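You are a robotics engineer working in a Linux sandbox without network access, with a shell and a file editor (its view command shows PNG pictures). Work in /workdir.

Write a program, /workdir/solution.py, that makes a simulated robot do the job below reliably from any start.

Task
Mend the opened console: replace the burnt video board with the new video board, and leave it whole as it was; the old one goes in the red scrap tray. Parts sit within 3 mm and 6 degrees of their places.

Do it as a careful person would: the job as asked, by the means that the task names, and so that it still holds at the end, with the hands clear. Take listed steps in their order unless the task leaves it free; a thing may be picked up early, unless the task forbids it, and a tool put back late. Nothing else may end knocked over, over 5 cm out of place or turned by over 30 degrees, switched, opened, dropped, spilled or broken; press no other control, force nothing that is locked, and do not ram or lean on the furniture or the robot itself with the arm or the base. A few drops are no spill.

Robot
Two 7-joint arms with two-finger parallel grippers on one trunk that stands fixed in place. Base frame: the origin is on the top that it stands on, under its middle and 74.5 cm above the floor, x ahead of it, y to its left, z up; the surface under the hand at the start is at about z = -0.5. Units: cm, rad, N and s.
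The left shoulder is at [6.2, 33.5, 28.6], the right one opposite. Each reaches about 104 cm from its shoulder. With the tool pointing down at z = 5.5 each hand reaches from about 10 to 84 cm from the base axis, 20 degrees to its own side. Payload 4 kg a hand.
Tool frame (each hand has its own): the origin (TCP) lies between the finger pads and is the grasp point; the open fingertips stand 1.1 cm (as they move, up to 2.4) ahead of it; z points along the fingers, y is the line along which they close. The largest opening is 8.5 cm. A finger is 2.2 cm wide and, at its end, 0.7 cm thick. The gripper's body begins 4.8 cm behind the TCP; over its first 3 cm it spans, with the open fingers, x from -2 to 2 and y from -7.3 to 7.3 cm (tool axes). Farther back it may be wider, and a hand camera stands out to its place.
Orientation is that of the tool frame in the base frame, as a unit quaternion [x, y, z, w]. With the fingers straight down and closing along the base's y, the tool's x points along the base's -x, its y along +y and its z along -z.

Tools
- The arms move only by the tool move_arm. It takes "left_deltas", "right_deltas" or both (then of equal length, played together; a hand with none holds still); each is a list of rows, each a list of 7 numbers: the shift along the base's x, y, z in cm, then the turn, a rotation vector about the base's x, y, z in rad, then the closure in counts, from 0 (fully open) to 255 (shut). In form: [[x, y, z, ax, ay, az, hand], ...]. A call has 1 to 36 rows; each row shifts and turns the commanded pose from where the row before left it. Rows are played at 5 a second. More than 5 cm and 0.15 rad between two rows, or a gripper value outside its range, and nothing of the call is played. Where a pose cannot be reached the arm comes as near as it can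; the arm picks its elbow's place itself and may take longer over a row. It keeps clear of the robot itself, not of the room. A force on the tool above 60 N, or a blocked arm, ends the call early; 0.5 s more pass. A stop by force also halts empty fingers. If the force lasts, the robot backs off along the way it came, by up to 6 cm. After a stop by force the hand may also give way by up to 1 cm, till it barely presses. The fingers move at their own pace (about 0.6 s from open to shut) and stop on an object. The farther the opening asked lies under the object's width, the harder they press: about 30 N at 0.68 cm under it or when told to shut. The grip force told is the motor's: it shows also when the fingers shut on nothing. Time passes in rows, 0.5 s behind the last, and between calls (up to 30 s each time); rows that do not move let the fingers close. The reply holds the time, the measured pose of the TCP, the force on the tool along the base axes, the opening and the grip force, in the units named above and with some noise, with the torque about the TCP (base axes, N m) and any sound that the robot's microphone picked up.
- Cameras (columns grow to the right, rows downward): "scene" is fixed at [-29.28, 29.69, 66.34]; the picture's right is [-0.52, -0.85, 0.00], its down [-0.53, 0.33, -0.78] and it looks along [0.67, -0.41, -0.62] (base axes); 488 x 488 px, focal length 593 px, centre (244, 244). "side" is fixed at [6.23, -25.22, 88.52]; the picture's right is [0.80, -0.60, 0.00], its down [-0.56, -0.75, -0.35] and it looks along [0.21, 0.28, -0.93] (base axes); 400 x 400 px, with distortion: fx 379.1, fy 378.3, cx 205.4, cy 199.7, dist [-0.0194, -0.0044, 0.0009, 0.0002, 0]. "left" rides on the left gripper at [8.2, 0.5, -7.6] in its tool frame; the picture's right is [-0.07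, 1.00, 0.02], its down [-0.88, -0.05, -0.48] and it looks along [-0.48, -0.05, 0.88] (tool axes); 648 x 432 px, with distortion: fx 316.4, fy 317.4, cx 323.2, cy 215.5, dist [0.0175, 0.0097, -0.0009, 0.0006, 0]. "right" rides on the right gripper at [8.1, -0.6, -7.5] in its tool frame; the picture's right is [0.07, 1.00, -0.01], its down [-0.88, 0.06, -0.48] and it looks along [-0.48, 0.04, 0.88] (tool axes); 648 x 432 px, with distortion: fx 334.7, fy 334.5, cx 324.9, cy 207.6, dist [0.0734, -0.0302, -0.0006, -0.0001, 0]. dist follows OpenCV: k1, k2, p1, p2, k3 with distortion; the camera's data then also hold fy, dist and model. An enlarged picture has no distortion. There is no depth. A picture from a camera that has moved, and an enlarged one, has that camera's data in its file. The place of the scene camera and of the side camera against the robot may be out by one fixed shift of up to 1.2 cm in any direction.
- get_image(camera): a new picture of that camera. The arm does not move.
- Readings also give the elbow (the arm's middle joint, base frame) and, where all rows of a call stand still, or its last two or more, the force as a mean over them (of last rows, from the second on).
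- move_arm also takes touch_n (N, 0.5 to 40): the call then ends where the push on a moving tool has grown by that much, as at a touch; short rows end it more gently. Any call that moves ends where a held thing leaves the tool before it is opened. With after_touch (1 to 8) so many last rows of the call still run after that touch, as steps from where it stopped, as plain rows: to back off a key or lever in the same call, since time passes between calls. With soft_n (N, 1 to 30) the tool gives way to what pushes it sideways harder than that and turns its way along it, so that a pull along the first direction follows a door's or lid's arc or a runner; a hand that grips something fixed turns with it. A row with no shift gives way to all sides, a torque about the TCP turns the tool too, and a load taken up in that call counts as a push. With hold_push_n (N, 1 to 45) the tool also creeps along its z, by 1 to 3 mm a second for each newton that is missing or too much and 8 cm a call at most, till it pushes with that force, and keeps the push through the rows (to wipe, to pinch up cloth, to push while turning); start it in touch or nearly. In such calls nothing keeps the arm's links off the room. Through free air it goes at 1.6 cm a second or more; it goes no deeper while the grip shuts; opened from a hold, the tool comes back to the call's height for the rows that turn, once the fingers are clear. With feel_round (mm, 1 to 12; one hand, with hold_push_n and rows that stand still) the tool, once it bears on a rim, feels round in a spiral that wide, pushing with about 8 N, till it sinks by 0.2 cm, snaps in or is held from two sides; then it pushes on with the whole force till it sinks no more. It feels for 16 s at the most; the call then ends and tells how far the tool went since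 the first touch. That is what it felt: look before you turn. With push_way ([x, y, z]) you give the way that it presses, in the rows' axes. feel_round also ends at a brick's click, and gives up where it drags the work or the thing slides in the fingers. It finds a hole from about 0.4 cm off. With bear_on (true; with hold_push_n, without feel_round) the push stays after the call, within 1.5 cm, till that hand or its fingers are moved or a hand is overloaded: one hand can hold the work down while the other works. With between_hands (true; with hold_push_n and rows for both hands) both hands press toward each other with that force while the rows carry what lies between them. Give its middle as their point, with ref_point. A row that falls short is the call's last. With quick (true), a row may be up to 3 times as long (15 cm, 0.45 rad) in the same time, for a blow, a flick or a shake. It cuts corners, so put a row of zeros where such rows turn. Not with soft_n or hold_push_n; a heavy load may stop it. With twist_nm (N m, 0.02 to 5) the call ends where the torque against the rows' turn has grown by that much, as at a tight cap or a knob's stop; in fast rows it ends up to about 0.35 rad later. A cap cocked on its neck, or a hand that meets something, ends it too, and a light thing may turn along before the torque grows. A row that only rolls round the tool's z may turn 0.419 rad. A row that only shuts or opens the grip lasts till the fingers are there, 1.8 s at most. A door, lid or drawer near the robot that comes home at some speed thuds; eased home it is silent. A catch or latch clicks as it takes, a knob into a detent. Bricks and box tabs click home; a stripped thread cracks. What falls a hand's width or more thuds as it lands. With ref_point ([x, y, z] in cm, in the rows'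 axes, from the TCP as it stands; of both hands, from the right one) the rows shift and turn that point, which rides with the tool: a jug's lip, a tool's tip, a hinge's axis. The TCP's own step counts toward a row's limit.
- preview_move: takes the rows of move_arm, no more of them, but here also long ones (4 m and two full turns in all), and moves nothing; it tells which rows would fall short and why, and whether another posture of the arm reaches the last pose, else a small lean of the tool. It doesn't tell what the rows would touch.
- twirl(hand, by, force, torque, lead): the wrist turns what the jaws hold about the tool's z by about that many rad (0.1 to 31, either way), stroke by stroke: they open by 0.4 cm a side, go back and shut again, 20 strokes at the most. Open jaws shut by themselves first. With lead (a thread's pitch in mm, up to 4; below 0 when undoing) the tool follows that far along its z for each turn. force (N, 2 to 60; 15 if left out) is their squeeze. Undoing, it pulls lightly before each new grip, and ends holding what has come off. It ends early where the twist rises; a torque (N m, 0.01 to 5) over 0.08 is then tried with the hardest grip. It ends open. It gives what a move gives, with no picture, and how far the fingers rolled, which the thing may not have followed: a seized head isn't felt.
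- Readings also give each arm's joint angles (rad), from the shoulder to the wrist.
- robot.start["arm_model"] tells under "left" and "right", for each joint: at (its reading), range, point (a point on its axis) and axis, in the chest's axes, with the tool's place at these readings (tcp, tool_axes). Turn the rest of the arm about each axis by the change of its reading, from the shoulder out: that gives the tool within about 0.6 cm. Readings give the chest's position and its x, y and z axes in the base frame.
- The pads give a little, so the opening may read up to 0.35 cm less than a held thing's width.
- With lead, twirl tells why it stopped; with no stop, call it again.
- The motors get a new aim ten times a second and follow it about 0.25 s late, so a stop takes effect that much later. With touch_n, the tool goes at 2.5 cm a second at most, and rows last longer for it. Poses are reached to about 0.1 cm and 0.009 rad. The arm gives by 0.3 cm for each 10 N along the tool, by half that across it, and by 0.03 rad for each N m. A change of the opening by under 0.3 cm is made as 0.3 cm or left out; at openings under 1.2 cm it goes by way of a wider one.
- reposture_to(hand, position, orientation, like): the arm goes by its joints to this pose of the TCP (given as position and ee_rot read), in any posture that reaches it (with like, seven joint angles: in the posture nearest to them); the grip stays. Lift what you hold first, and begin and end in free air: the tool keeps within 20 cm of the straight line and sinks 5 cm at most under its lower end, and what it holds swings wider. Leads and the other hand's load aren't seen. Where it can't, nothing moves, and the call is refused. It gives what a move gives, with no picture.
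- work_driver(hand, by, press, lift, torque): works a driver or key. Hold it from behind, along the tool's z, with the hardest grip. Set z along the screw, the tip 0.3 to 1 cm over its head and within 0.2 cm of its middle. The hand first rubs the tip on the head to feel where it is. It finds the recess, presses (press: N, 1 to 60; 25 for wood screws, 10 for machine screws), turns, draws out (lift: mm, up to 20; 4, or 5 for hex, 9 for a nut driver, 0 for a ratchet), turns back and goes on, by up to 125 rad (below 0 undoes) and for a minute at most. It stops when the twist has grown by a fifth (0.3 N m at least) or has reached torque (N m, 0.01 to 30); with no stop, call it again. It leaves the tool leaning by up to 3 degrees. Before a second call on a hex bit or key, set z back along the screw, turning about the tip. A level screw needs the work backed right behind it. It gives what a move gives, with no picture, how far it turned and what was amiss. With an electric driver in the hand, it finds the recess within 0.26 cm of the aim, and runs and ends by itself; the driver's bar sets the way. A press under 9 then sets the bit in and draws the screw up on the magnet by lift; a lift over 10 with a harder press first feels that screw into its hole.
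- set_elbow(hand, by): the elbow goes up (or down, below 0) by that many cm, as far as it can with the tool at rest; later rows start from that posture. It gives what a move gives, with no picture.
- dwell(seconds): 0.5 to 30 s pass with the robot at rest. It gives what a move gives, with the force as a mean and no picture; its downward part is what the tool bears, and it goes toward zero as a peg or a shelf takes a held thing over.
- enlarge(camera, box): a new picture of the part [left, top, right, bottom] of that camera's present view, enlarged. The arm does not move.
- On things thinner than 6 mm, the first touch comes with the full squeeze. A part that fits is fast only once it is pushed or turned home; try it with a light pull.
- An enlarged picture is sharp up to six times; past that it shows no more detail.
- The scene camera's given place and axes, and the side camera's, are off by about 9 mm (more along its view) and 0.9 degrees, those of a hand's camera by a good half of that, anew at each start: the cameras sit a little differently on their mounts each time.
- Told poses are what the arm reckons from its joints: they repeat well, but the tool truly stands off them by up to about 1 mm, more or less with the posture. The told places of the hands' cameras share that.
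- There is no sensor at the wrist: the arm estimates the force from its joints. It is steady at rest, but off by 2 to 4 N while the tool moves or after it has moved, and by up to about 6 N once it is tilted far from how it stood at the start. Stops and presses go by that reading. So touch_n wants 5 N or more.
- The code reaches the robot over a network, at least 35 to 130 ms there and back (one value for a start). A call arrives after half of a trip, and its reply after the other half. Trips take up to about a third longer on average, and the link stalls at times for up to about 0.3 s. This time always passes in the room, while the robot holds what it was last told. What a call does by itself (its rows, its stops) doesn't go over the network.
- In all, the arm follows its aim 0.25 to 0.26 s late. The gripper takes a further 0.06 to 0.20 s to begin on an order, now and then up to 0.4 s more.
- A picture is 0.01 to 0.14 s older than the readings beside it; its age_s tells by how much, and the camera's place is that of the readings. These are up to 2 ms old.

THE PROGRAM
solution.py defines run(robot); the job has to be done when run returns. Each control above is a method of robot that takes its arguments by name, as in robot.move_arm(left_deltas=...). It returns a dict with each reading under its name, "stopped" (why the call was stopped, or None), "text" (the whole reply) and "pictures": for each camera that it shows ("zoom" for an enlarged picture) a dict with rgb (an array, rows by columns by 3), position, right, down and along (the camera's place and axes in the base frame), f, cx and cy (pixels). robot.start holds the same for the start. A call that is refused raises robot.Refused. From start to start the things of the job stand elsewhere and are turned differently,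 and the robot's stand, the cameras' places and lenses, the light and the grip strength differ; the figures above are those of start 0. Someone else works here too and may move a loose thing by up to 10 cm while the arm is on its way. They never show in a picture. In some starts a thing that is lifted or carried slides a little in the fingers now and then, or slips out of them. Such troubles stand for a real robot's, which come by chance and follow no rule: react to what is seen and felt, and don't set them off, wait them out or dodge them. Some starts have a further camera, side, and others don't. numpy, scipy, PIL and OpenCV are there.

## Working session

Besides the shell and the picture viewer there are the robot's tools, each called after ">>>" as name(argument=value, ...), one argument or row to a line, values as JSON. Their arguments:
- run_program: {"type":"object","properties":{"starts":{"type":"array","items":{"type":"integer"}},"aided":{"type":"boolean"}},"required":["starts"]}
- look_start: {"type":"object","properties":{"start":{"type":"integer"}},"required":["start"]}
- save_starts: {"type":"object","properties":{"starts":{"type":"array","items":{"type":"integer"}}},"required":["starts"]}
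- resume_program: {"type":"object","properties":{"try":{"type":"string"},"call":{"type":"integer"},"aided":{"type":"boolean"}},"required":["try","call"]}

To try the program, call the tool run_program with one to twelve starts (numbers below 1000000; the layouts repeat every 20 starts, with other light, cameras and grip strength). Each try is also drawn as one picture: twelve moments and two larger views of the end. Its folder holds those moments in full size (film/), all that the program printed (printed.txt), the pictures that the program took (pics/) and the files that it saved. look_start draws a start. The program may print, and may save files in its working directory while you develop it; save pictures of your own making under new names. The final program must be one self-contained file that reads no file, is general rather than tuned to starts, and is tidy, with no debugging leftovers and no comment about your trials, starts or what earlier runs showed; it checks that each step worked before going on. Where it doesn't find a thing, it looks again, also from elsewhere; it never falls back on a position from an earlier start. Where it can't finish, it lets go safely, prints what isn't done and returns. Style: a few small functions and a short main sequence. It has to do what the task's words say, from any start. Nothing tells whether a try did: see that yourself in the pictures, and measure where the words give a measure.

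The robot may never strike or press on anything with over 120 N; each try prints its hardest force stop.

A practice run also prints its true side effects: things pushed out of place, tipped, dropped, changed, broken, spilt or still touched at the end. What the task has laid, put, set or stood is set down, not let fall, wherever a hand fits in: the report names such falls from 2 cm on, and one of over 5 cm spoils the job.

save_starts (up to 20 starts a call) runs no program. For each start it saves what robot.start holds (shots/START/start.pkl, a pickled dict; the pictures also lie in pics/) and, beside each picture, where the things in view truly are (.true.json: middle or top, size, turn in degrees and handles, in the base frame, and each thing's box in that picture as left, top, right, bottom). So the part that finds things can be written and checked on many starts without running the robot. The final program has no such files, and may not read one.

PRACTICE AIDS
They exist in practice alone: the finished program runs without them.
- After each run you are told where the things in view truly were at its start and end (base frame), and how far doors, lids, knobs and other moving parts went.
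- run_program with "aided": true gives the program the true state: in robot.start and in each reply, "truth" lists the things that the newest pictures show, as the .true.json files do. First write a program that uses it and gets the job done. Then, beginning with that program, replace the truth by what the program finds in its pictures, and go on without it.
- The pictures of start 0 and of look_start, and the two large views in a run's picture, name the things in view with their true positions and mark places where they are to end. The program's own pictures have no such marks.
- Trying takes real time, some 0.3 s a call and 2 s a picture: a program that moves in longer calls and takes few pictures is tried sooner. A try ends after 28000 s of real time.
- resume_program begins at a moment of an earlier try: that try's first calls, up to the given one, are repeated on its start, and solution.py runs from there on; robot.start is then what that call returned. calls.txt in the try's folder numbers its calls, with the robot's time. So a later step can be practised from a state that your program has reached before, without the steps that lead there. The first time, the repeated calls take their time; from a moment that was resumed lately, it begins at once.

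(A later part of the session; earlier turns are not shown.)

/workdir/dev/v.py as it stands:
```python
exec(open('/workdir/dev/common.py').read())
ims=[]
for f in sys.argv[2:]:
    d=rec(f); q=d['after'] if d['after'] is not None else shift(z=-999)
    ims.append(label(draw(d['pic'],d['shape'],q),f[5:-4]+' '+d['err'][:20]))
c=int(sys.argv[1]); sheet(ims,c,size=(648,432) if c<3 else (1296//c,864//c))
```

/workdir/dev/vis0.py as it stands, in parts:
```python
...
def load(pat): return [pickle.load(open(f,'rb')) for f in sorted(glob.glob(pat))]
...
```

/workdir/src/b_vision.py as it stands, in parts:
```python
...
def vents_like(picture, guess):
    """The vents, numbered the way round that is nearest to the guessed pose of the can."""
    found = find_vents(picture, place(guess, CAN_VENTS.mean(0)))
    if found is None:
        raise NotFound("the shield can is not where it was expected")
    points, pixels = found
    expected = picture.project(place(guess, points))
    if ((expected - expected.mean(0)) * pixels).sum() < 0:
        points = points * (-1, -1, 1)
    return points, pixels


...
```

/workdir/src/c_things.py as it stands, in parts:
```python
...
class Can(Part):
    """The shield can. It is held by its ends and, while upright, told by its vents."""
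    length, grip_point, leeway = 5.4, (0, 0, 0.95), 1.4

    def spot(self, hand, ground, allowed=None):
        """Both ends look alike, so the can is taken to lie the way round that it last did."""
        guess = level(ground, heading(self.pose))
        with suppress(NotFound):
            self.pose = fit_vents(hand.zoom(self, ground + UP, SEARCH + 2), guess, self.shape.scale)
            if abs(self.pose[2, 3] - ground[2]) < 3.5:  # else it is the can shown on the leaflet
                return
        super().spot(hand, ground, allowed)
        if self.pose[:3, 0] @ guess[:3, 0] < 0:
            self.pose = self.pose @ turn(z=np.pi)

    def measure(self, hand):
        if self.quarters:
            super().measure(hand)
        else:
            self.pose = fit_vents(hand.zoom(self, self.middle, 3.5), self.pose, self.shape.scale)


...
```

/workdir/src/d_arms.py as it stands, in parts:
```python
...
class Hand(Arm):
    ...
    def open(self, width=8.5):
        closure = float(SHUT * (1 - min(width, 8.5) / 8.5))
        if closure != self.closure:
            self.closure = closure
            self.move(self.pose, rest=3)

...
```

```bash
cd /workdir && awk '$1>=316 && $1<=321 || $1>=392 && $1<=398' runs/025_start58/log.txt | sed 's/  */ /g' | cut -c1-150; echo; awk '$1>=448 && $1<=459' runs/025_start37/log.txt | sed 's/  */ /g' | cut -c1-150; python dev/v.py 2 runs/025_start58/316_measure_new.pkl runs/025_start58/392_measure_new.pkl runs/025_start37/448_measure_new.pkl runs/025_start37/405_measure_new.pkl
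```

```text
316 421.6 MEASURE new board [36.54 3.47 0.66] y9.9 t0.0 => [36.49 3.42 0.67] y9.9 t0.0 [0.95] TRUE d [-0.11 0.02 0.03] y 10.0 t 0
317 423.0 move l [-0.08 -0.01 -1.97] -> [36.44, 3.96, 5.56] F [0.9, -1.0, 1.7] w 2.4 q357 [-0.03 0.03 2.18] 
318 425.0 move l [-0.03 -0.05 -1.56] -> [36.39, 3.85, 4.01] F [0.1, -0.8, 3.1] w 2.4 q357 [-0.03 0.04 2.17] 
319 426.8 move l [0. 0. 0.] -> [36.4, 3.84, 4.03] F [0.2, -1.0, 3.4] w 1.4 q357 [-0.03 0.04 2.17] 
320 428.6 move l [0. 0. 1.6] -> [36.38, 3.86, 5.66] F [-0.7, -0.2, -0.8] w 1.4 q357 [-0.04 0.04 2.17] 
320 428.6 > carry left
321 429.9 repo l dq 0.01 -> [36.46, 3.83, 9.52] F [0.1, -0.3, 1.9] w 0.0 q357 [-0. 0. 2.2] stopped (left hand): the held thing left the tool; the comm
321 429.9 TROUBLE in carry the new board is not between the fingers
321 429.9 TROUBLE in put_right the new board is not between the fingers
321 429.9 TROUBLE in pick_up the new board is not between the fingers
321 429.9 TROUBLE in fit the new board is not between the fingers
321 429.9 > empty_hands
392 506.3 MEASURE new board [36.42 3.58 0.69] y22.4 t0.0 => [36.44 3.56 0.65] y22.4 t0.0 [0.95] TRUE d [-0.06 0.06 0.02] y 22.0 t 0
393 507.6 move l [ 0.05 -0.01 -1.96] -> [36.27, 4.03, 5.5] F [-0.2, -0.8, 1.6] w 2.43 q357 [-0.04 0.05 1.94] 
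394 509.6 move l [-0.02 -0.02 -1.51] -> [36.3, 4.0, 4.04] F [0.0, -0.9, 2.5] w 2.43 q357 [-0.05 0.05 1.95] 
395 511.4 move l [0. 0. 0.] -> [36.3, 4.0, 4.03] F [0.2, -1.0, 2.7] w 1.4 q357 [-0.05 0.05 1.95] 
396 513.2 move l [0. 0. 1.6] -> [36.24, 4.09, 5.66] F [0.0, -1.7, -0.5] w 1.4 q357 [-0.06 0.05 1.95] 
396 513.2 > carry left
397 514.4 repo l dq 0.04 -> [36.25, 4.04, 9.6] F [-0.4, 0.0, -0.9] w 1.4 q357 [-0.04 0.04 1.97] 
398 516.0 repo l dq 0.50 -> [36.9, 6.04, 9.63] F [-0.7, -0.7, 0.8] w 0.0 q357 [-0.03 0.02 1.75] stopped (left hand): the held thing left the tool; the
398 516.0 TROUBLE in carry the new board is not between the fingers
398 516.0 TROUBLE in put_right the new board is not between the fingers
398 516.0 TROUBLE in pick_up the new board is not between the fingers
398 516.0 TROUBLE in fit the new board is not between the fingers
398 516.0 > empty_hands

448 563.6 MEASURE new board [40.35 -17.23 0.22] y-56.5 t0.0 => [40.27 -17.25 0.21] y-56.5 t0.0 [0.96] TRUE d [ 0.07 0.05 -0.06] y -57.0 t 0
449 565.0 move r [-0.11 0.02 -1.91] -> [41.01, -17.56, 5.07] F [-1.8, 0.2, -1.0] w 2.35 q357 [-0.04 0.04 1.7 ] 
450 567.0 move r [ 0.03 -0.01 -1.57] -> [41.06, -17.55, 3.5] F [-2.4, 0.8, -1.0] w 2.35 q357 [-0.04 0.05 1.69] 
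451 568.8 move r [0. 0. 0.] -> [41.06, -17.55, 3.52] F [-2.3, 1.2, -1.5] w 1.32 q357 [-0.04 0.05 1.7 ] 
452 570.6 move r [0. 0. 1.6] -> [41.1, -17.56, 5.13] F [-1.6, 0.6, -1.9] w 1.32 q357 [-0.05 0.05 1.7 ] 
452 570.6 > carry right
452 570.6 choose step_aside 500 room 3.8 0.3s
453 572.9 repo l dq 0.01 -> [23.2, 15.56, 24.28] F [0.8, -0.4, -0.8] w 4.0 q357 [0.01 0. 1.1 ] 
454 574.7 repo l dq 0.20 -> [30.28, 22.61, 24.22] F [-2.8, -0.2, -0.1] w 4.0 q357 [0.2 0.01 1.1 ] 
455 576.8 repo l dq 0.07 -> [37.27, 29.56, 24.23] F [-1.8, 0.7, 2.6] w 4.0 q357 [ 0.07 -0.01 1.12] 
456 577.8 move l [-0.02 -0.06 0.01] -> [37.24, 29.51, 24.24] F [-1.8, 0.7, 2.6] w 4.0 q357 [ 0.07 -0.01 1.12] 
457 578.9 repo r dq 0.02 -> [41.09, -17.57, 8.83] F [-1.5, 1.3, -1.8] w 1.32 q357 [-0.02 0.02 1.74] 
458 582.4 repo r dq 0.00 -> [36.07, -11.21, 8.8] F [-0.6, 1.7, -2.4] w 1.32 q357 [-0. 0. 0.82] 
459 584.5 repo r dq 0.54 -> [34.18, -8.46, 8.8] F [-2.3, 0.9, -0.7] w 0.0 q357 [-0.02 0.02 0.43] stopped (right hand): the held thing left the tool; t
459 584.5 TROUBLE in carry the new board is not between the fingers
459 584.5 TROUBLE in put_right the new board is not between the fingers
459 584.5 TROUBLE in pick_up the new board is not between the fingers
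459 584.5 TROUBLE in fit the new board is not between the fingers
459 584.5 > empty_hands
```

View /tmp/a.png

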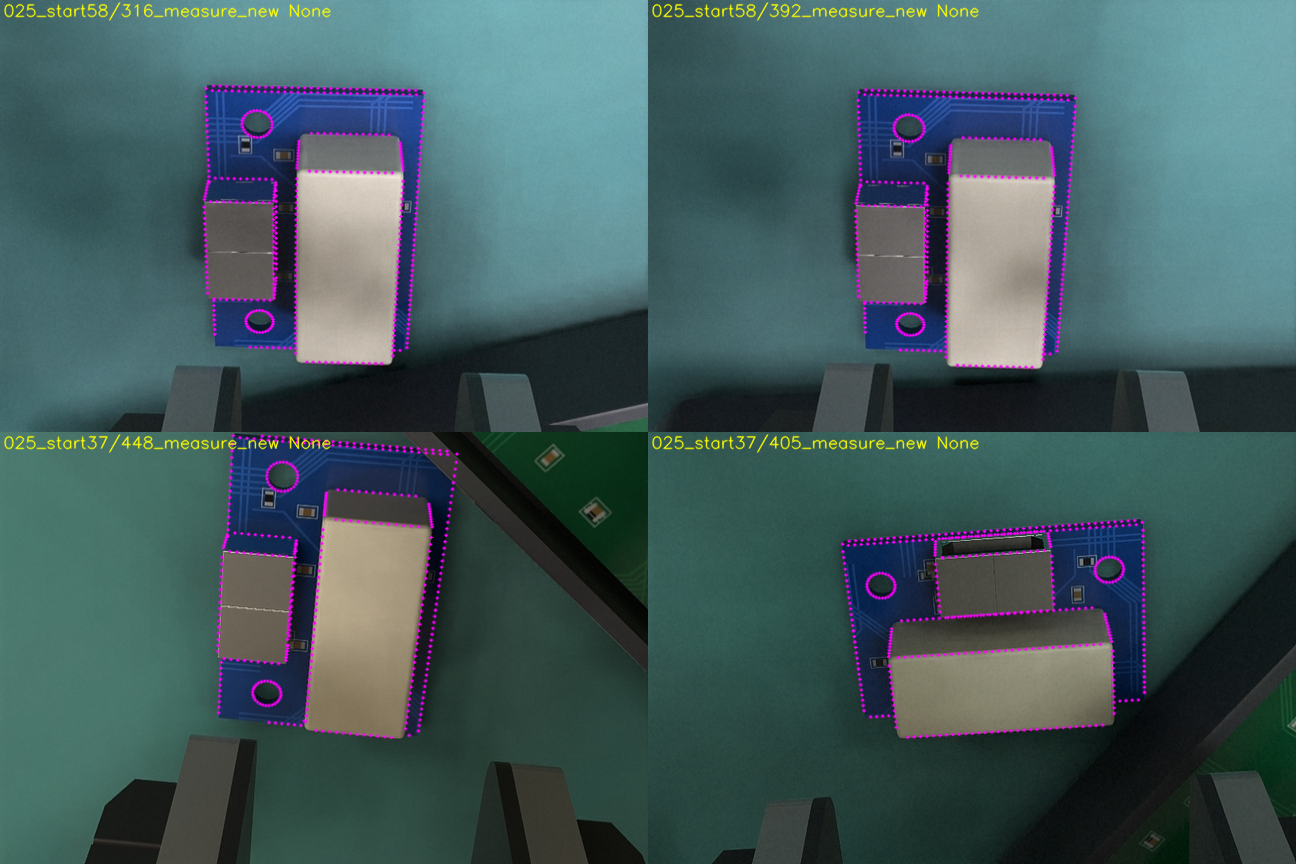

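```bash
cd /workdir && for s in 33 40 29; do echo == $s; grep -E "DROP shield|TROUBLE in (take_hold|put_right|roll_on|set_down|carry|free)|put_right|roll_on|FAILED|REFUSED|(SPOT|MEASURE) shield" runs/025_start$s/log.txt | sed 's/  */ /g; s/the shield can is not where it was expected/NO/; s/shield can//' | awk '/DROP/{p=1} p' | cut -c1-165 | uniq | head -36; done
```

```text
== 33
447 568.9 DROP  after 4.3 console xyz [ 0.11 -2.92 2.58] landed [ 0.65 -10.03 -0.67] tilt 180
473 598.1 SPOT  [26.09 -9.22 4.43] y-88.9 t0.6 => NO [] TRUE d [7.08 0.78 4.3 ] y -87.0 t 180
483 604.5 MEASURE  [19.24 -10.09 0.08] y-90.0 t0.0 => NO [] TRUE d [ 0.24 -0.09 -0.05] y -87.0 t 180
484 604.5 MEASURE  [19.24 -10.09 2.22] y-80.0 t180.0 => [19.04 -10.12 1.62] y-86.6 t180.0 [0.33 0.93] TRUE d [ 0.04 -0.12 -0.65] y -87.0 t 180
484 604.5 SPOT  [26.09 -9.22 4.43] y-88.9 t0.6 => [19.04 -10.12 1.62] y-86.6 t180.0 [0.33 0.93] TRUE d [ 0.04 -0.12 -0.65] y -87.0 t 180
484 604.5 > put_right 
488 608.3 choose put_right 36 room 3.4 0.0s
488 608.3 choose put_right 36 room -2.9 0.1s
493 619.0 MEASURE  [19.04 -10.12 1.62] y-86.6 t180.0 => [18.88 -10.21 2.03] y-86.7 t180.0 [0.23 0.45 0.45 0.22 0.2 0.7 0.7 0.4 0.25 0.39 0.16 0.73 0.73 0.36 0.33 0.3
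505 643.3 > roll_on 
505 643.3 choose roll_on 4 room -1.6 0.0s
530 686.7 > roll_on 
530 686.7 choose roll_on 4 room -2.6 0.0s
540 709.3 TROUBLE in roll_on the  is not between the fingers
540 709.3 TROUBLE in put_right the  is not between the fingers
577 752.1 MEASURE  [23.60 -0.12 0.08] y-90.0 t0.0 => NO [] TRUE d [ 1. -0.02 -1.15] y -89.0 t 90
578 752.1 MEASURE  [23.44 0.04 2.22] y-90.0 t180.0 => [22.22 -0.05 3.41] y92.5 t140.7 [0.29 0.58 0.5 0.44 0.33 0.54 0.36 0.21 0.21 0.69 0.55 0.44 0.42 0.2 0.23 0.31 
578 752.1 SPOT  [21.70 0.20 2.33] y-89.5 t89.9 => [22.22 -0.05 3.41] y92.5 t140.7 [0.29 0.58 0.5 0.44 0.33 0.54 0.36 0.21 0.21 0.69 0.55 0.44 0.42 0.2 0.23 0.31 0.4 
578 752.1 SPOT  [21.70 0.20 2.33] y-89.5 t89.9 => [22.22 -0.05 3.41] y-87.5 t140.7 [0.29 0.58 0.5 0.44 0.33 0.54 0.36 0.21 0.21 0.69 0.55 0.44 0.42 0.2 0.23 0.31 0.4
578 752.1 > put_right 
583 757.6 choose put_right 36 room 3.2 0.0s
583 757.6 choose put_right 36 room -2.0 0.1s
589 775.7 MEASURE  [22.22 -0.05 3.41] y-87.5 t140.7 => [24.32 -0.31 3.53] y91.0 t102.5 [0.14 0.3 0.49 0.42 0.28 0.41 0.29 0.55 0.47 0.52 0.32 0.49 0.5 0.53 0.33 0.46
591 780.9 TROUBLE in take_hold the fingers met something beside the 
591 780.9 TROUBLE in put_right the fingers met something beside the 
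624 819.1 MEASURE  [21.44 -1.49 0.08] y-100.0 t0.0 => NO [] TRUE d [-1.16 -1.39 -1.15] y -89.0 t 90
625 819.1 MEASURE  [21.61 -1.49 2.22] y-100.0 t180.0 => NO [0.17 0.22 0.19 0.19 0.16 0.18 0.19 0.3 0.2 0.24 0.24 0.17 0.14 0.19 0.15 0.13 0.15 0.3 0.19 0.31 0.23 0.2
626 819.1 MEASURE  [23.18 -0.99 2.22] y90.0 t90.0 => [23.54 -0.10 2.14] y91.6 t90.3 [0.11 0.13 0.49 0.13 0.21 0.15 0.35 0.48 0.46 0.62 0.4 0.4 0.3 0.85 0.43 0.42 0.4
626 819.1 SPOT  [24.32 -0.31 3.53] y91.0 t102.5 => [23.54 -0.10 2.14] y91.6 t90.3 [0.11 0.13 0.49 0.13 0.21 0.15 0.35 0.48 0.46 0.62 0.4 0.4 0.3 0.85 0.43 0.42 0.44 
626 819.1 > put_right 
630 824.5 choose put_right 36 room 4.0 0.0s
630 824.5 choose put_right 36 room -2.4 0.1s
635 833.3 MEASURE  [23.54 -0.10 2.14] y91.6 t90.3 => [23.54 -0.04 2.19] y91.6 t90.3 [1.] TRUE d [-0.13 0.03 -0.11] y -89.0 t 90
647 856.4 > roll_on 
647 856.4 choose roll_on 4 room -2.4 0.0s
673 913.1 MEASURE  [39.97 -23.52 1.33] y119.4 t0.2 => NO [] TRUE d [-0.03 0.04 -0.03] y -60.0 t 180
== 40
470 583.9 DROP  after 3.0 console xyz [ 0.34 -4.26 2.48] landed [ 0.21 -9.84 -0.61] tilt 180
495 609.1 MEASURE  [15.56 -10.45 0.28] y-80.0 t0.0 => NO [] TRUE d [0.36 0.05 0.06] y -74.0 t 180
496 609.1 MEASURE  [15.56 -10.76 2.25] y-70.0 t180.0 => [15.07 -10.36 1.76] y-74.0 t180.0 [0.36 0.61 0.53 0.62 0.94] TRUE d [-0.12 0.14 -0.43] y -74.0 t 180
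496 609.1 SPOT  [20.64 -9.22 4.28] y-75.8 t0.2 => [15.07 -10.36 1.76] y-74.0 t180.0 [0.36 0.61 0.53 0.62 0.94] TRUE d [-0.12 0.14 -0.43] y -74.0 t 180
496 609.1 > put_right 
500 613.0 choose FAILED free_place 62 -11.850629633727227
504 617.4 choose put_right 36 room 3.4 0.0s
504 617.4 choose FAILED put_right 36 -3.070560275475077
504 617.4 TROUBLE in put_right there is no safe way to get there
523 636.8 MEASURE  [14.31 -10.67 0.28] y-80.0 t0.0 => NO [] TRUE d [-0.89 -0.17 0.06] y -74.0 t 180
524 636.8 MEASURE  [15.23 -10.51 2.25] y-70.0 t180.0 => [15.05 -10.54 1.80] y-74.1 t180.0 [0.85] TRUE d [-0.15 -0.04 -0.38] y -74.0 t 180
524 636.8 SPOT  [15.07 -10.36 1.76] y-74.0 t180.0 => [15.05 -10.54 1.80] y-74.1 t180.0 [0.85] TRUE d [-0.15 -0.04 -0.38] y -74.0 t 180
524 636.8 > put_right 
528 640.9 choose put_right 36 room 3.4 0.0s
528 640.9 choose put_right 36 room -2.7 0.1s
533 646.6 MEASURE  [15.05 -10.54 1.80] y-74.1 t180.0 => [15.02 -10.57 1.93] y-74.1 t180.0 [0.84] TRUE d [-0.18 -0.07 -0.26] y -74.0 t 180
550 676.9 > roll_on 
550 676.9 choose roll_on 4 room -2.7 0.0s
568 722.2 reposture_to REFUSED it found no way there; nothing moved {'hand': 'left', 'position': [14.832279939799394, 0.6088896616524445, 4.7156865735058195], 'orien
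568 722.2 TROUBLE in roll_on a call was refused: it found no way there; nothing moved
568 722.2 TROUBLE in put_right a call was refused: it found no way there; nothing moved
576 753.5 TROUBLE in carry the  is not between the fingers
576 753.5 TROUBLE in free_place the  is not between the fingers
607 793.7 MEASURE  [15.49 -6.56 0.28] y-40.0 t0.0 => NO [] TRUE d [-0.01 -0.06 0.06] y -40.0 t 180
608 793.7 MEASURE  [15.49 -6.41 2.25] y-40.0 t180.0 => [15.46 -6.64 1.75] y-39.9 t180.0 [0.89] TRUE d [-0.03 -0.14 -0.44] y -40.0 t 180
608 793.7 SPOT  [15.49 -6.41 7.86] y-39.7 t179.7 => [15.46 -6.64 1.75] y-39.9 t180.0 [0.89] TRUE d [-0.03 -0.14 -0.44] y -40.0 t 180
608 793.7 > put_right 
612 797.7 choose put_right 36 room 3.2 0.0s
612 797.7 choose FAILED put_right 36 -3.078474276504485
612 797.7 TROUBLE in put_right there is no safe way to get there
== 29
430 552.7 DROP  after 5.3 console xyz [ 0.09 -1.39 2.51] landed [ 0.2 -2.84 1.72] tilt 15
460 588.2 MEASURE  [19.58 -9.90 1.95] y-170.0 t0.0 => NO [] TRUE d [2.28 1.1 1.83] y -72.0 t 180
461 588.2 MEASURE  [19.58 -9.90 4.11] y-170.0 t180.0 => NO [0.19 0.23 0.38 0.36 0.37 0.17 0.31 0.32 0.18 0.34 0.32 0.32 0.23 0.34 0.29 0.24 0.22 0.32 0.19 0.34 0.28 
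462 588.2 MEASURE  [19.04 -10.67 4.11] y-30.0 t90.0 => NO [0.07 0.13 0.15 0.14 0.11 0.18 0.17 0.33 0.35 0.36 0.4 0.46 0.46 0.14 0.14 0.12 0.13 0.16 0.17 0.46 0.2 0.1
463 588.2 MEASURE  [19.58 -8.14 4.11] y-180.0 t90.0 => NO [0.14 0.12 0.14 0.14 0.16 0.15 0.15 0.14 0.16 0.15 0.16 0.23 0.25 0.16 0.11 0.12 0.1 0.21 0.23 0.12 0.16 0.
464 588.2 MEASURE  [19.04 -10.67 4.11] y150.0 t90.0 => NO [0.08 0.15 0.15 0.15 0.18 0.12 0.14 0.32 0.36 0.36 0.4 0.45 0.45 0.14 0.15 0.1 0.13 0.18 0.17 0.46 0.19 0.1
465 588.2 MEASURE  [19.58 -8.14 4.11] y0.0 t90.0 => NO [0.13 0.15 0.12 0.16 0.17 0.14 0.12 0.12 0.12 0.12 0.14 0.22 0.21 0.15 0.12 0.12 0.12 0.2 0.23 0.11 0.13 0.16 
465 588.2 SPOT  [24.66 -9.74 4.66] y-74.3 t0.6 => NO [0.13 0.15 0.12 0.16 0.17 0.14 0.12 0.12 0.12 0.12 0.14 0.22 0.21 0.15 0.12 0.12 0.12 0.2 0.23 0.11 0.13 0.16 0.
475 598.6 MEASURE  [16.43 -11.32 0.24] y-70.0 t0.0 => NO [] TRUE d [-0.87 -0.32 0.12] y -72.0 t 180
476 598.6 MEASURE  [17.27 -10.81 2.41] y-70.0 t180.0 => [17.18 -10.98 1.97] y-72.0 t180.0 [0.97] TRUE d [-0.12 0.02 -0.31] y -72.0 t 180
476 598.6 SPOT  [24.66 -9.74 4.66] y-74.3 t0.6 => [17.18 -10.98 1.97] y-72.0 t180.0 [0.97] TRUE d [-0.12 0.02 -0.31] y -72.0 t 180
476 598.6 > put_right 
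480 602.2 choose put_right 36 room 3.4 0.0s
480 602.2 choose put_right 36 room -1.9 0.1s
485 608.2 MEASURE  [17.18 -10.98 1.97] y-72.0 t180.0 => [17.22 -10.93 2.11] y-72.1 t180.0 [0.83] TRUE d [-0.08 0.07 -0.17] y -72.0 t 180
498 633.3 > roll_on 
498 633.3 choose roll_on 4 room -1.9 0.0s
511 657.2 reposture_to REFUSED it found no way there; nothing moved {'hand': 'right', 'position': [34.3862405842771, -27.479247541971734, 4.561019132940729], 'orient
511 657.2 TROUBLE in roll_on a call was refused: it found no way there; nothing moved
511 657.2 TROUBLE in put_right a call was refused: it found no way there; nothing moved
518 668.8 DROP  after 4.4 console xyz [16.42 1.31 5.53] landed [19.43 2.62 -0.75] tilt 180
519 670.8 TROUBLE in free_place the  is not between the fingers
540 692.4 MEASURE  [33.96 -26.49 0.24] y-140.0 t0.0 => NO [] TRUE d [0.16 0.51 0.12] y -140.0 t 180
541 692.4 MEASURE  [33.96 -26.49 2.41] y-130.0 t180.0 => NO [0.16 0.15 0.26 0.15 0.15 0.43 0.19 0.29 0.24 0.2 0.22 0.34 0.19 0.15 0.09 0.15 0.11 0.29 0.24 0.29 0.25 
542 692.4 MEASURE  [33.44 -26.85 2.41] y-140.0 t90.0 => NO [0.16 0.26 0.33 0.41 0.22 0.2 0.18 0.21 0.42 0.36 0.41 0.25 0.22 0.12 0.09 0.31 0.32 0.15 0.15 0.1 0.11 0.
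543 692.4 MEASURE  [33.44 -26.85 2.41] y40.0 t90.0 => NO [0.16 0.23 0.33 0.18 0.2 0.21 0.34 0.22 0.41 0.35 0.39 0.23 0.23 0.11 0.09 0.22 0.27 0.18 0.15 0.09 0.11 0.3
543 692.4 SPOT  [31.71 -24.46 7.48] y-140.5 t125.9 => NO [0.16 0.23 0.33 0.18 0.2 0.21 0.34 0.22 0.41 0.35 0.39 0.23 0.23 0.11 0.09 0.22 0.27 0.18 0.15 0.09 0.11 0.3
554 704.4 MEASURE  [33.90 -26.64 0.24] y-140.0 t0.0 => NO [] TRUE d [0.1 0.36 0.12] y -140.0 t 180
555 704.4 MEASURE  [33.90 -26.64 2.41] y-140.0 t180.0 => [33.79 -26.89 2.02] y-140.6 t178.7 [0.26 0.71 0.9 ] TRUE d [ 0.01 0.12 -0.26] y -140.0 t 180
555 704.4 SPOT  [31.71 -24.46 7.48] y-140.5 t125.9 => [33.79 -26.89 2.02] y-140.6 t178.7 [0.26 0.71 0.9 ] TRUE d [ 0.01 0.12 -0.26] y -140.0 t 180
555 704.4 > put_right 
560 710.6 choose put_right 36 room 3.4 0.0s
560 710.6 choose put_right 36 room -2.3 0.1s
566 720.1 MEASURE  [33.79 -26.89 2.02] y-140.6 t178.7 => [33.60 -27.06 1.91] y-140.1 t178.7 [0.71 0.67 0.76 0.39 0.19 0.69 0.53 0.3 0.24 0.64 0.44 0.36 0.22 0.27 0.2
584 754.4 > roll_on 
584 754.4 choose roll_on 4 room -2.3 0.0s
```

```bash
cd /workdir && awk '$1>=523 && $1<=540' runs/025_start33/log.txt | sed 's/  */ /g' | cut -c1-170; echo; awk '$1>=560 && $1<=568' runs/025_start40/log.txt | sed 's/  */ /g' | grep -v TROUBLE | cut -c1-450;  echo; awk '$1>=505 && $1<=511' runs/025_start29/log.txt | sed 's/  */ /g' | grep -v TROUBLE| cut -c1-450; python -c "
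import pickle
print(pickle.load(open('shots/0/start.pkl','rb'))['arm_model']['left']['range'])"
```

```text
523 670.8 repo l dq 0.05 -> [22.56, 0.23, 4.44] F [-1.2, 0.7, 0.7] w 5.5 q357 [-0.05 -0.43 2.69] 
524 672.5 repo l dq 0.01 -> [22.31, 0.19, 4.5] F [0.6, 1.6, 0.1] w 5.5 q357 [ 0.01 -0.36 2.52] 
525 674.9 repo l dq 0.05 -> [21.96, 0.18, 4.49] F [0.4, 3.2, 0.1] w 5.5 q357 [0.03 0.04 1.96] 
526 678.9 repo l dq 0.02 -> [21.61, 0.18, 4.52] F [1.0, 0.3, 0.6] w 5.5 q357 [-0.01 0.96 0.82] 
527 681.4 repo l dq 0.03 -> [21.34, 0.18, 4.54] F [1.9, 2.3, 0.6] w 5.5 q357 [-0.03 1.28 0.23] 
527 681.4 > set_down left
528 683.8 move l [ 0. 0. -2.47] -> [21.34, 0.15, 3.17] F [2.0, 0.0, 0.9] w 5.5 q357 [-0.02 1.32 0.18] stopped in row 9 (left hand): the force on the tool changed by as mu
529 685.5 move l [0. 0. 0.] -> [21.34, 0.15, 3.16] F [2.2, 0.0, 0.7] w 6.88 q357 [-0.02 1.32 0.18] 
530 686.7 move l [-1.87 -0.01 2.35] -> [20.09, 0.19, 4.74] F [1.8, 1.2, 0.9] w 6.88 q357 [-0.05 1.24 0.24] left hand out of reach, approached as far as the arm can: row 3
530 686.7 > roll_on shield can
530 686.7 choose roll_on 4 room -2.6 0.0s
531 689.3 repo l dq 0.02 -> [20.09, 0.18, 6.39] F [0.1, 1.1, 0.0] w 6.88 q357 [-0.02 0.61 0.34] 
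532 691.7 repo l dq 0.04 -> [20.08, 0.2, 8.1] F [0.3, 1.3, -0.2] w 6.88 q357 [-0.04 0.03 0.37] 
533 699.1 repo l dq 0.06 -> [23.65, 0.23, 8.09] F [0.6, 1.3, 0.2] w 6.88 q357 [-0.06 0.05 2.72] 
534 700.8 repo l dq 0.07 -> [23.67, 0.21, 7.48] F [-0.4, 1.5, 1.2] w 6.88 q357 [-0.07 -0.2 2.84] 
535 702.3 repo l dq 0.07 -> [23.57, 0.26, 6.92] F [0.1, 0.9, 0.5] w 6.88 q357 [-0.07 -0.34 2.81] 
536 703.7 repo l dq 0.07 -> [23.67, 0.19, 6.39] F [-0.8, 1.7, -0.3] w 6.88 q357 [-0.07 -0.47 2.74] 
537 704.7 move l [-0.03 0.03 -0.02] -> [23.63, 0.23, 6.39] F [-1.1, 2.0, -0.3] w 6.88 q357 [-0.07 -0.47 2.74] 
538 706.0 move l [0. 0. 0.] -> [23.62, 0.24, 6.38] F [-1.2, 1.9, -0.3] w 6.88 q357 [-0.07 -0.47 2.74] 
539 707.3 move l [ 0.02 -0.02 -4.01] -> [23.61, 0.23, 6.24] F [-1.3, 1.9, 2.0] w 6.91 q357 [-0.07 -0.47 2.73] stopped in row 4 (left hand): the force on the tool changed 
540 709.3 move l [0. 0. 0.] -> [23.65, 0.27, 6.69] F [-0.3, 4.0, 11.2] w 0.0 q357 [-0.07 -0.47 2.74] 
540 709.3 TROUBLE in roll_on the shield can is not between the fingers
540 709.3 TROUBLE in put_right the shield can is not between the fingers
540 709.3 TROUBLE in pick_up the shield can is not between the fingers
540 709.3 TROUBLE in fit the shield can is not between the fingers
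540 709.3 > empty_hands

560 693.2 repo l dq 0.04 -> [14.95, 0.82, 18.38] F [-0.3, 0.0, -0.1] w 0.0 q357 [-0.04 -0.39 2.55] 
561 695.3 repo l dq 0.08 -> [14.94, 0.87, 12.53] F [-0.9, -1.2, -1.6] w 0.0 q357 [-0.08 -0.86 2.79] 
562 712.8 repo l dq 0.01 -> [14.92, 0.84, 6.63] F [-1.2, -1.9, -2.6] w 0.0 q357 [ 0.01 -1.45 -3.02] 
563 713.8 move l [ 0.04 0.01 -0.01] -> [14.93, 0.84, 6.63] F [-1.3, -2.0, -2.5] w 0.0 q357 [ 0.01 -1.45 -3.02] 
564 715.7 move l [0. 0. 0.] -> [14.98, 0.85, 6.63] F [-0.1, -1.4, -2.5] w 6.49 q357 [ 0.01 -1.44 -3.04] 
565 718.7 move l [-0.02 0. -4.01] -> [15.02, 0.85, 2.64] F [-0.9, -1.7, -1.2] w 6.49 q357 [ 0. -1.54 -2.86] 
566 720.4 move l [0. 0. 0.] -> [15.03, 0.86, 2.65] F [-0.7, -1.3, -0.9] w 5.04 q357 [ 0. -1.54 -2.86] 
567 722.2 move l [0. 0. 2.] -> [15.07, 0.87, 4.69] F [-2.3, -0.6, -3.1] w 5.04 q357 [ 0. -1.49 -2.94] 
568 722.2 reposture_to REFUSED it found no way there; nothing moved {'hand': 'left', 'position': [14.832279939799394, 0.6088896616524445, 4.7156865735058195], 'orientation': [-0.40359552088138995, 0.8672871982204781, -0.12474468781784787, -0.26336729901143796], 'like': [0.7669111220859262, 0.6608135971995337, 0.0, 2.426057407195079, -1.5631713647056629, 0.5895964917085508, 3.050137356623659]}
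568 722.2 > empty_hands
568 722.2 > free_place left
568 722.2 choose best_view 48 room 3.7 0.0s
568 722.2 > carry left

505 644.7 move r [ 0.06 0. -3.99] -> [35.22, -28.43, 2.75] F [-2.9, 2.7, 2.1] w 6.99 q357 [ 0.01 -0.46 -0.24] 
506 646.5 move r [0. 0. 0.] -> [35.21, -28.41, 2.77] F [-3.5, 1.1, 2.1] w 5.56 q357 [ 0.01 -0.46 -0.24] 
507 648.0 move r [0. 0. 2.] -> [35.2, -28.42, 4.71] F [-0.2, 1.5, -0.2] w 5.56 q357 [ 0.01 -0.45 -0.26] 
508 649.8 repo r dq 0.01 -> [35.02, -28.19, 4.76] F [-2.9, 1.0, 2.4] w 5.56 q357 [ 0.01 -0.41 -0.41] 
509 651.9 repo r dq 0.03 -> [34.84, -28.0, 4.68] F [-2.5, 1.4, 0.0] w 5.56 q357 [ 0.01 -0.14 -0.86] 
510 657.2 repo r dq 0.05 -> [34.57, -27.73, 4.65] F [-2.3, 1.8, -0.4] w 5.56 q357 [ 0.05 1.14 -2.45] 
511 657.2 reposture_to REFUSED it found no way there; nothing moved {'hand': 'right', 'position': [34.3862405842771, -27.479247541971734, 4.561019132940729], 'orientation': [0.8675367443698021, -0.40538220731210184, 0.26117030150281484, 0.12180039727333196], 'like': [0.8188867458998488, 0.6609333523444596, -0.0, 2.491179298615782, 1.465010708099514, 0.5834489286645745, 3.121885197446718]}
511 657.2 > empty_hands
[[-3.05433, 3.05433], [-2.19911, 2.19911], [-3.05433, 3.05433], [0.03491, 2.53073], [-3.05433, 3.05433], [-2.04204, 2.04204], [-3.05433, 3.05433]]
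```

```bash
cd /workdir && for d in runs/0{17,18,19,20,21,22,24,25}_start*; do grep -H "held thing left" $d/log.txt | grep -v TROUBLE | sed 's/  */ /g; s/log.txt//; s/q357.*//' | cut -c6-120; done | head -40; for s in 20 24 38; do echo == $s; grep -B12 "held thing left" runs/020_start$s/log.txt | grep -v "choose\|match" | sed 's/  */ /g; s/q357.*//' | cut -c1-130 | tail -9; done
```

```text
018_start7/:133 192.4 repo l dq 0.02 -> [36.29, 2.45, 7.91] F [1.2, 1.4, -0.6] w 0.0 
020_start20/:139 193.2 repo l dq 0.03 -> [24.71, 0.81, 7.37] F [0.5, -0.9, 0.1] w 0.0 
020_start24/:151 205.1 repo l dq 0.01 -> [32.42, 10.49, 8.2] F [0.2, -0.5, -0.7] w 0.0 
020_start38/:199 268.7 repo r dq 1.37 -> [35.71, 2.58, 9.2] F [1.5, 0.1, -1.1] w 0.0 
025_start29/:432 555.8 move l [0. 0. 8.55] -> [24.55, -9.43, 12.57] F [-0.9, -1.6, -0.4] w 0.0 
025_start33/:541 710.2 move l [0. 0. 9.39] -> [23.66, 0.27, 11.62] F [-0.1, 2.1, -0.5] w 0.0 
025_start37/:459 584.5 repo r dq 0.54 -> [34.18, -8.46, 8.8] F [-2.3, 0.9, -0.7] w 0.0 
025_start39/:416 534.2 move r [-2.2 0.37 -0.03] -> [28.25, -6.17, 7.93] F [-0.1, -0.5, -1.1] w 2.23 
025_start40/:576 753.5 move l [ 0.02 -0.01 0.01] -> [16.15, -5.69, 7.95] F [-1.6, -0.8, -2.9] w 2.6 
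025_start58/:321 429.9 repo l dq 0.01 -> [36.46, 3.83, 9.52] F [0.1, -0.3, 1.9] w 0.0 
025_start58/:398 516.0 repo l dq 0.50 -> [36.9, 6.04, 9.63] F [-0.7, -0.7, 0.8] w 0.0 
== 20
132 183.8 move l [0. 0. 0.68] -> [25.15, -7.92, 6.87] F [1.4, -1.9, -0.1] w 3.0 
133 185.9 move r [0. 0. 3.5] -> [29.64, -11.41, 6.45] F [-0.6, 1.0, -2.1] w 0.0 
134 187.1 move r [ 1.46 -1.25 1.01] -> [31.14, -12.69, 7.46] F [-0.9, 0.6, -2.3] w 0.0 
135 188.7 repo r dq 0.00 -> [35.45, -16.47, 10.08] F [0.2, 0.2, 0.7] w 0.0 
136 190.6 repo r dq 0.01 -> [39.84, -20.22, 12.73] F [-1.1, -0.6, -0.5] w 0.0 
137 190.6 MEASURE burnt board [24.54 -8.06 3.98] y-75.2 t0.3 => [24.64 -8.03 3.89] y-75.2 t0.3 [0.75] TRUE d [0.05 0.07 0.02] y -7
137 190.6 > carry left
138 191.6 repo l dq 0.03 -> [25.23, -7.9, 7.32] F [1.4, -0.1, -0.3] w 3.0 
139 193.2 repo l dq 0.03 -> [24.71, 0.81, 7.37] F [0.5, -0.9, 0.1] w 0.0 
== 24
144 195.8 move l [0. 0. 0.61] -> [32.15, 1.25, 7.62] F [-0.2, 0.2, -0.7] w 3.4 
145 197.9 move r [0. 0. 3.5] -> [36.78, -2.44, 6.87] F [2.3, 1.0, -0.9] w 0.0 
146 199.1 move r [ 1.58 -0.76 1.62] -> [38.38, -3.2, 8.51] F [1.5, 1.9, -0.3] w 0.0 
147 200.5 repo r dq 0.01 -> [43.75, -5.84, 10.99] F [0.5, 1.2, 1.0] w 0.0 
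148 202.0 repo r dq 0.00 -> [49.12, -8.5, 13.45] F [0.6, 0.6, 0.1] w 0.0 
149 202.0 MEASURE burnt board [31.49 1.09 4.68] y-78.1 t0.4 => [31.46 1.11 4.60] y-77.9 t0.4 [0.68 0.67 0.69 0.69 0.63 0.69 0.51 0
149 202.0 > carry left
150 203.3 repo l dq 0.03 -> [32.15, 1.25, 8.21] F [-0.4, 0.4, -1.0] w 3.4 
151 205.1 repo l dq 0.01 -> [32.42, 10.49, 8.2] F [0.2, -0.5, -0.7] w 0.0 
== 38
194 261.7 move r [ 0.06 -0. -1.54] -> [34.9, 1.36, 3.53] F [0.3, 1.2, -0.5] w 4.17 
195 263.5 move r [0. 0. 0.] -> [34.91, 1.39, 3.58] F [0.7, 1.2, -0.6] w 3.2 
196 265.1 move r [0. 0. 1.6] -> [34.93, 1.35, 5.11] F [1.3, 1.3, -2.0] w 3.2 
197 265.1 MEASURE new board [35.02 0.72 2.22] y8.6 t0.2 => [35.04 0.69 2.20] y8.6 t0.3 [0.92] TRUE d [ 0.04 -0.01 -0.04] y 9.0 t 0
197 265.1 > enter_seat right
197 265.1 > line_up right
197 265.1 > carry right
198 266.3 repo r dq 0.04 -> [34.95, 1.4, 9.14] F [1.2, 0.2, -0.9] w 3.2 
199 268.7 repo r dq 1.37 -> [35.71, 2.58, 9.2] F [1.5, 0.1, -1.1] w 0.0 
```

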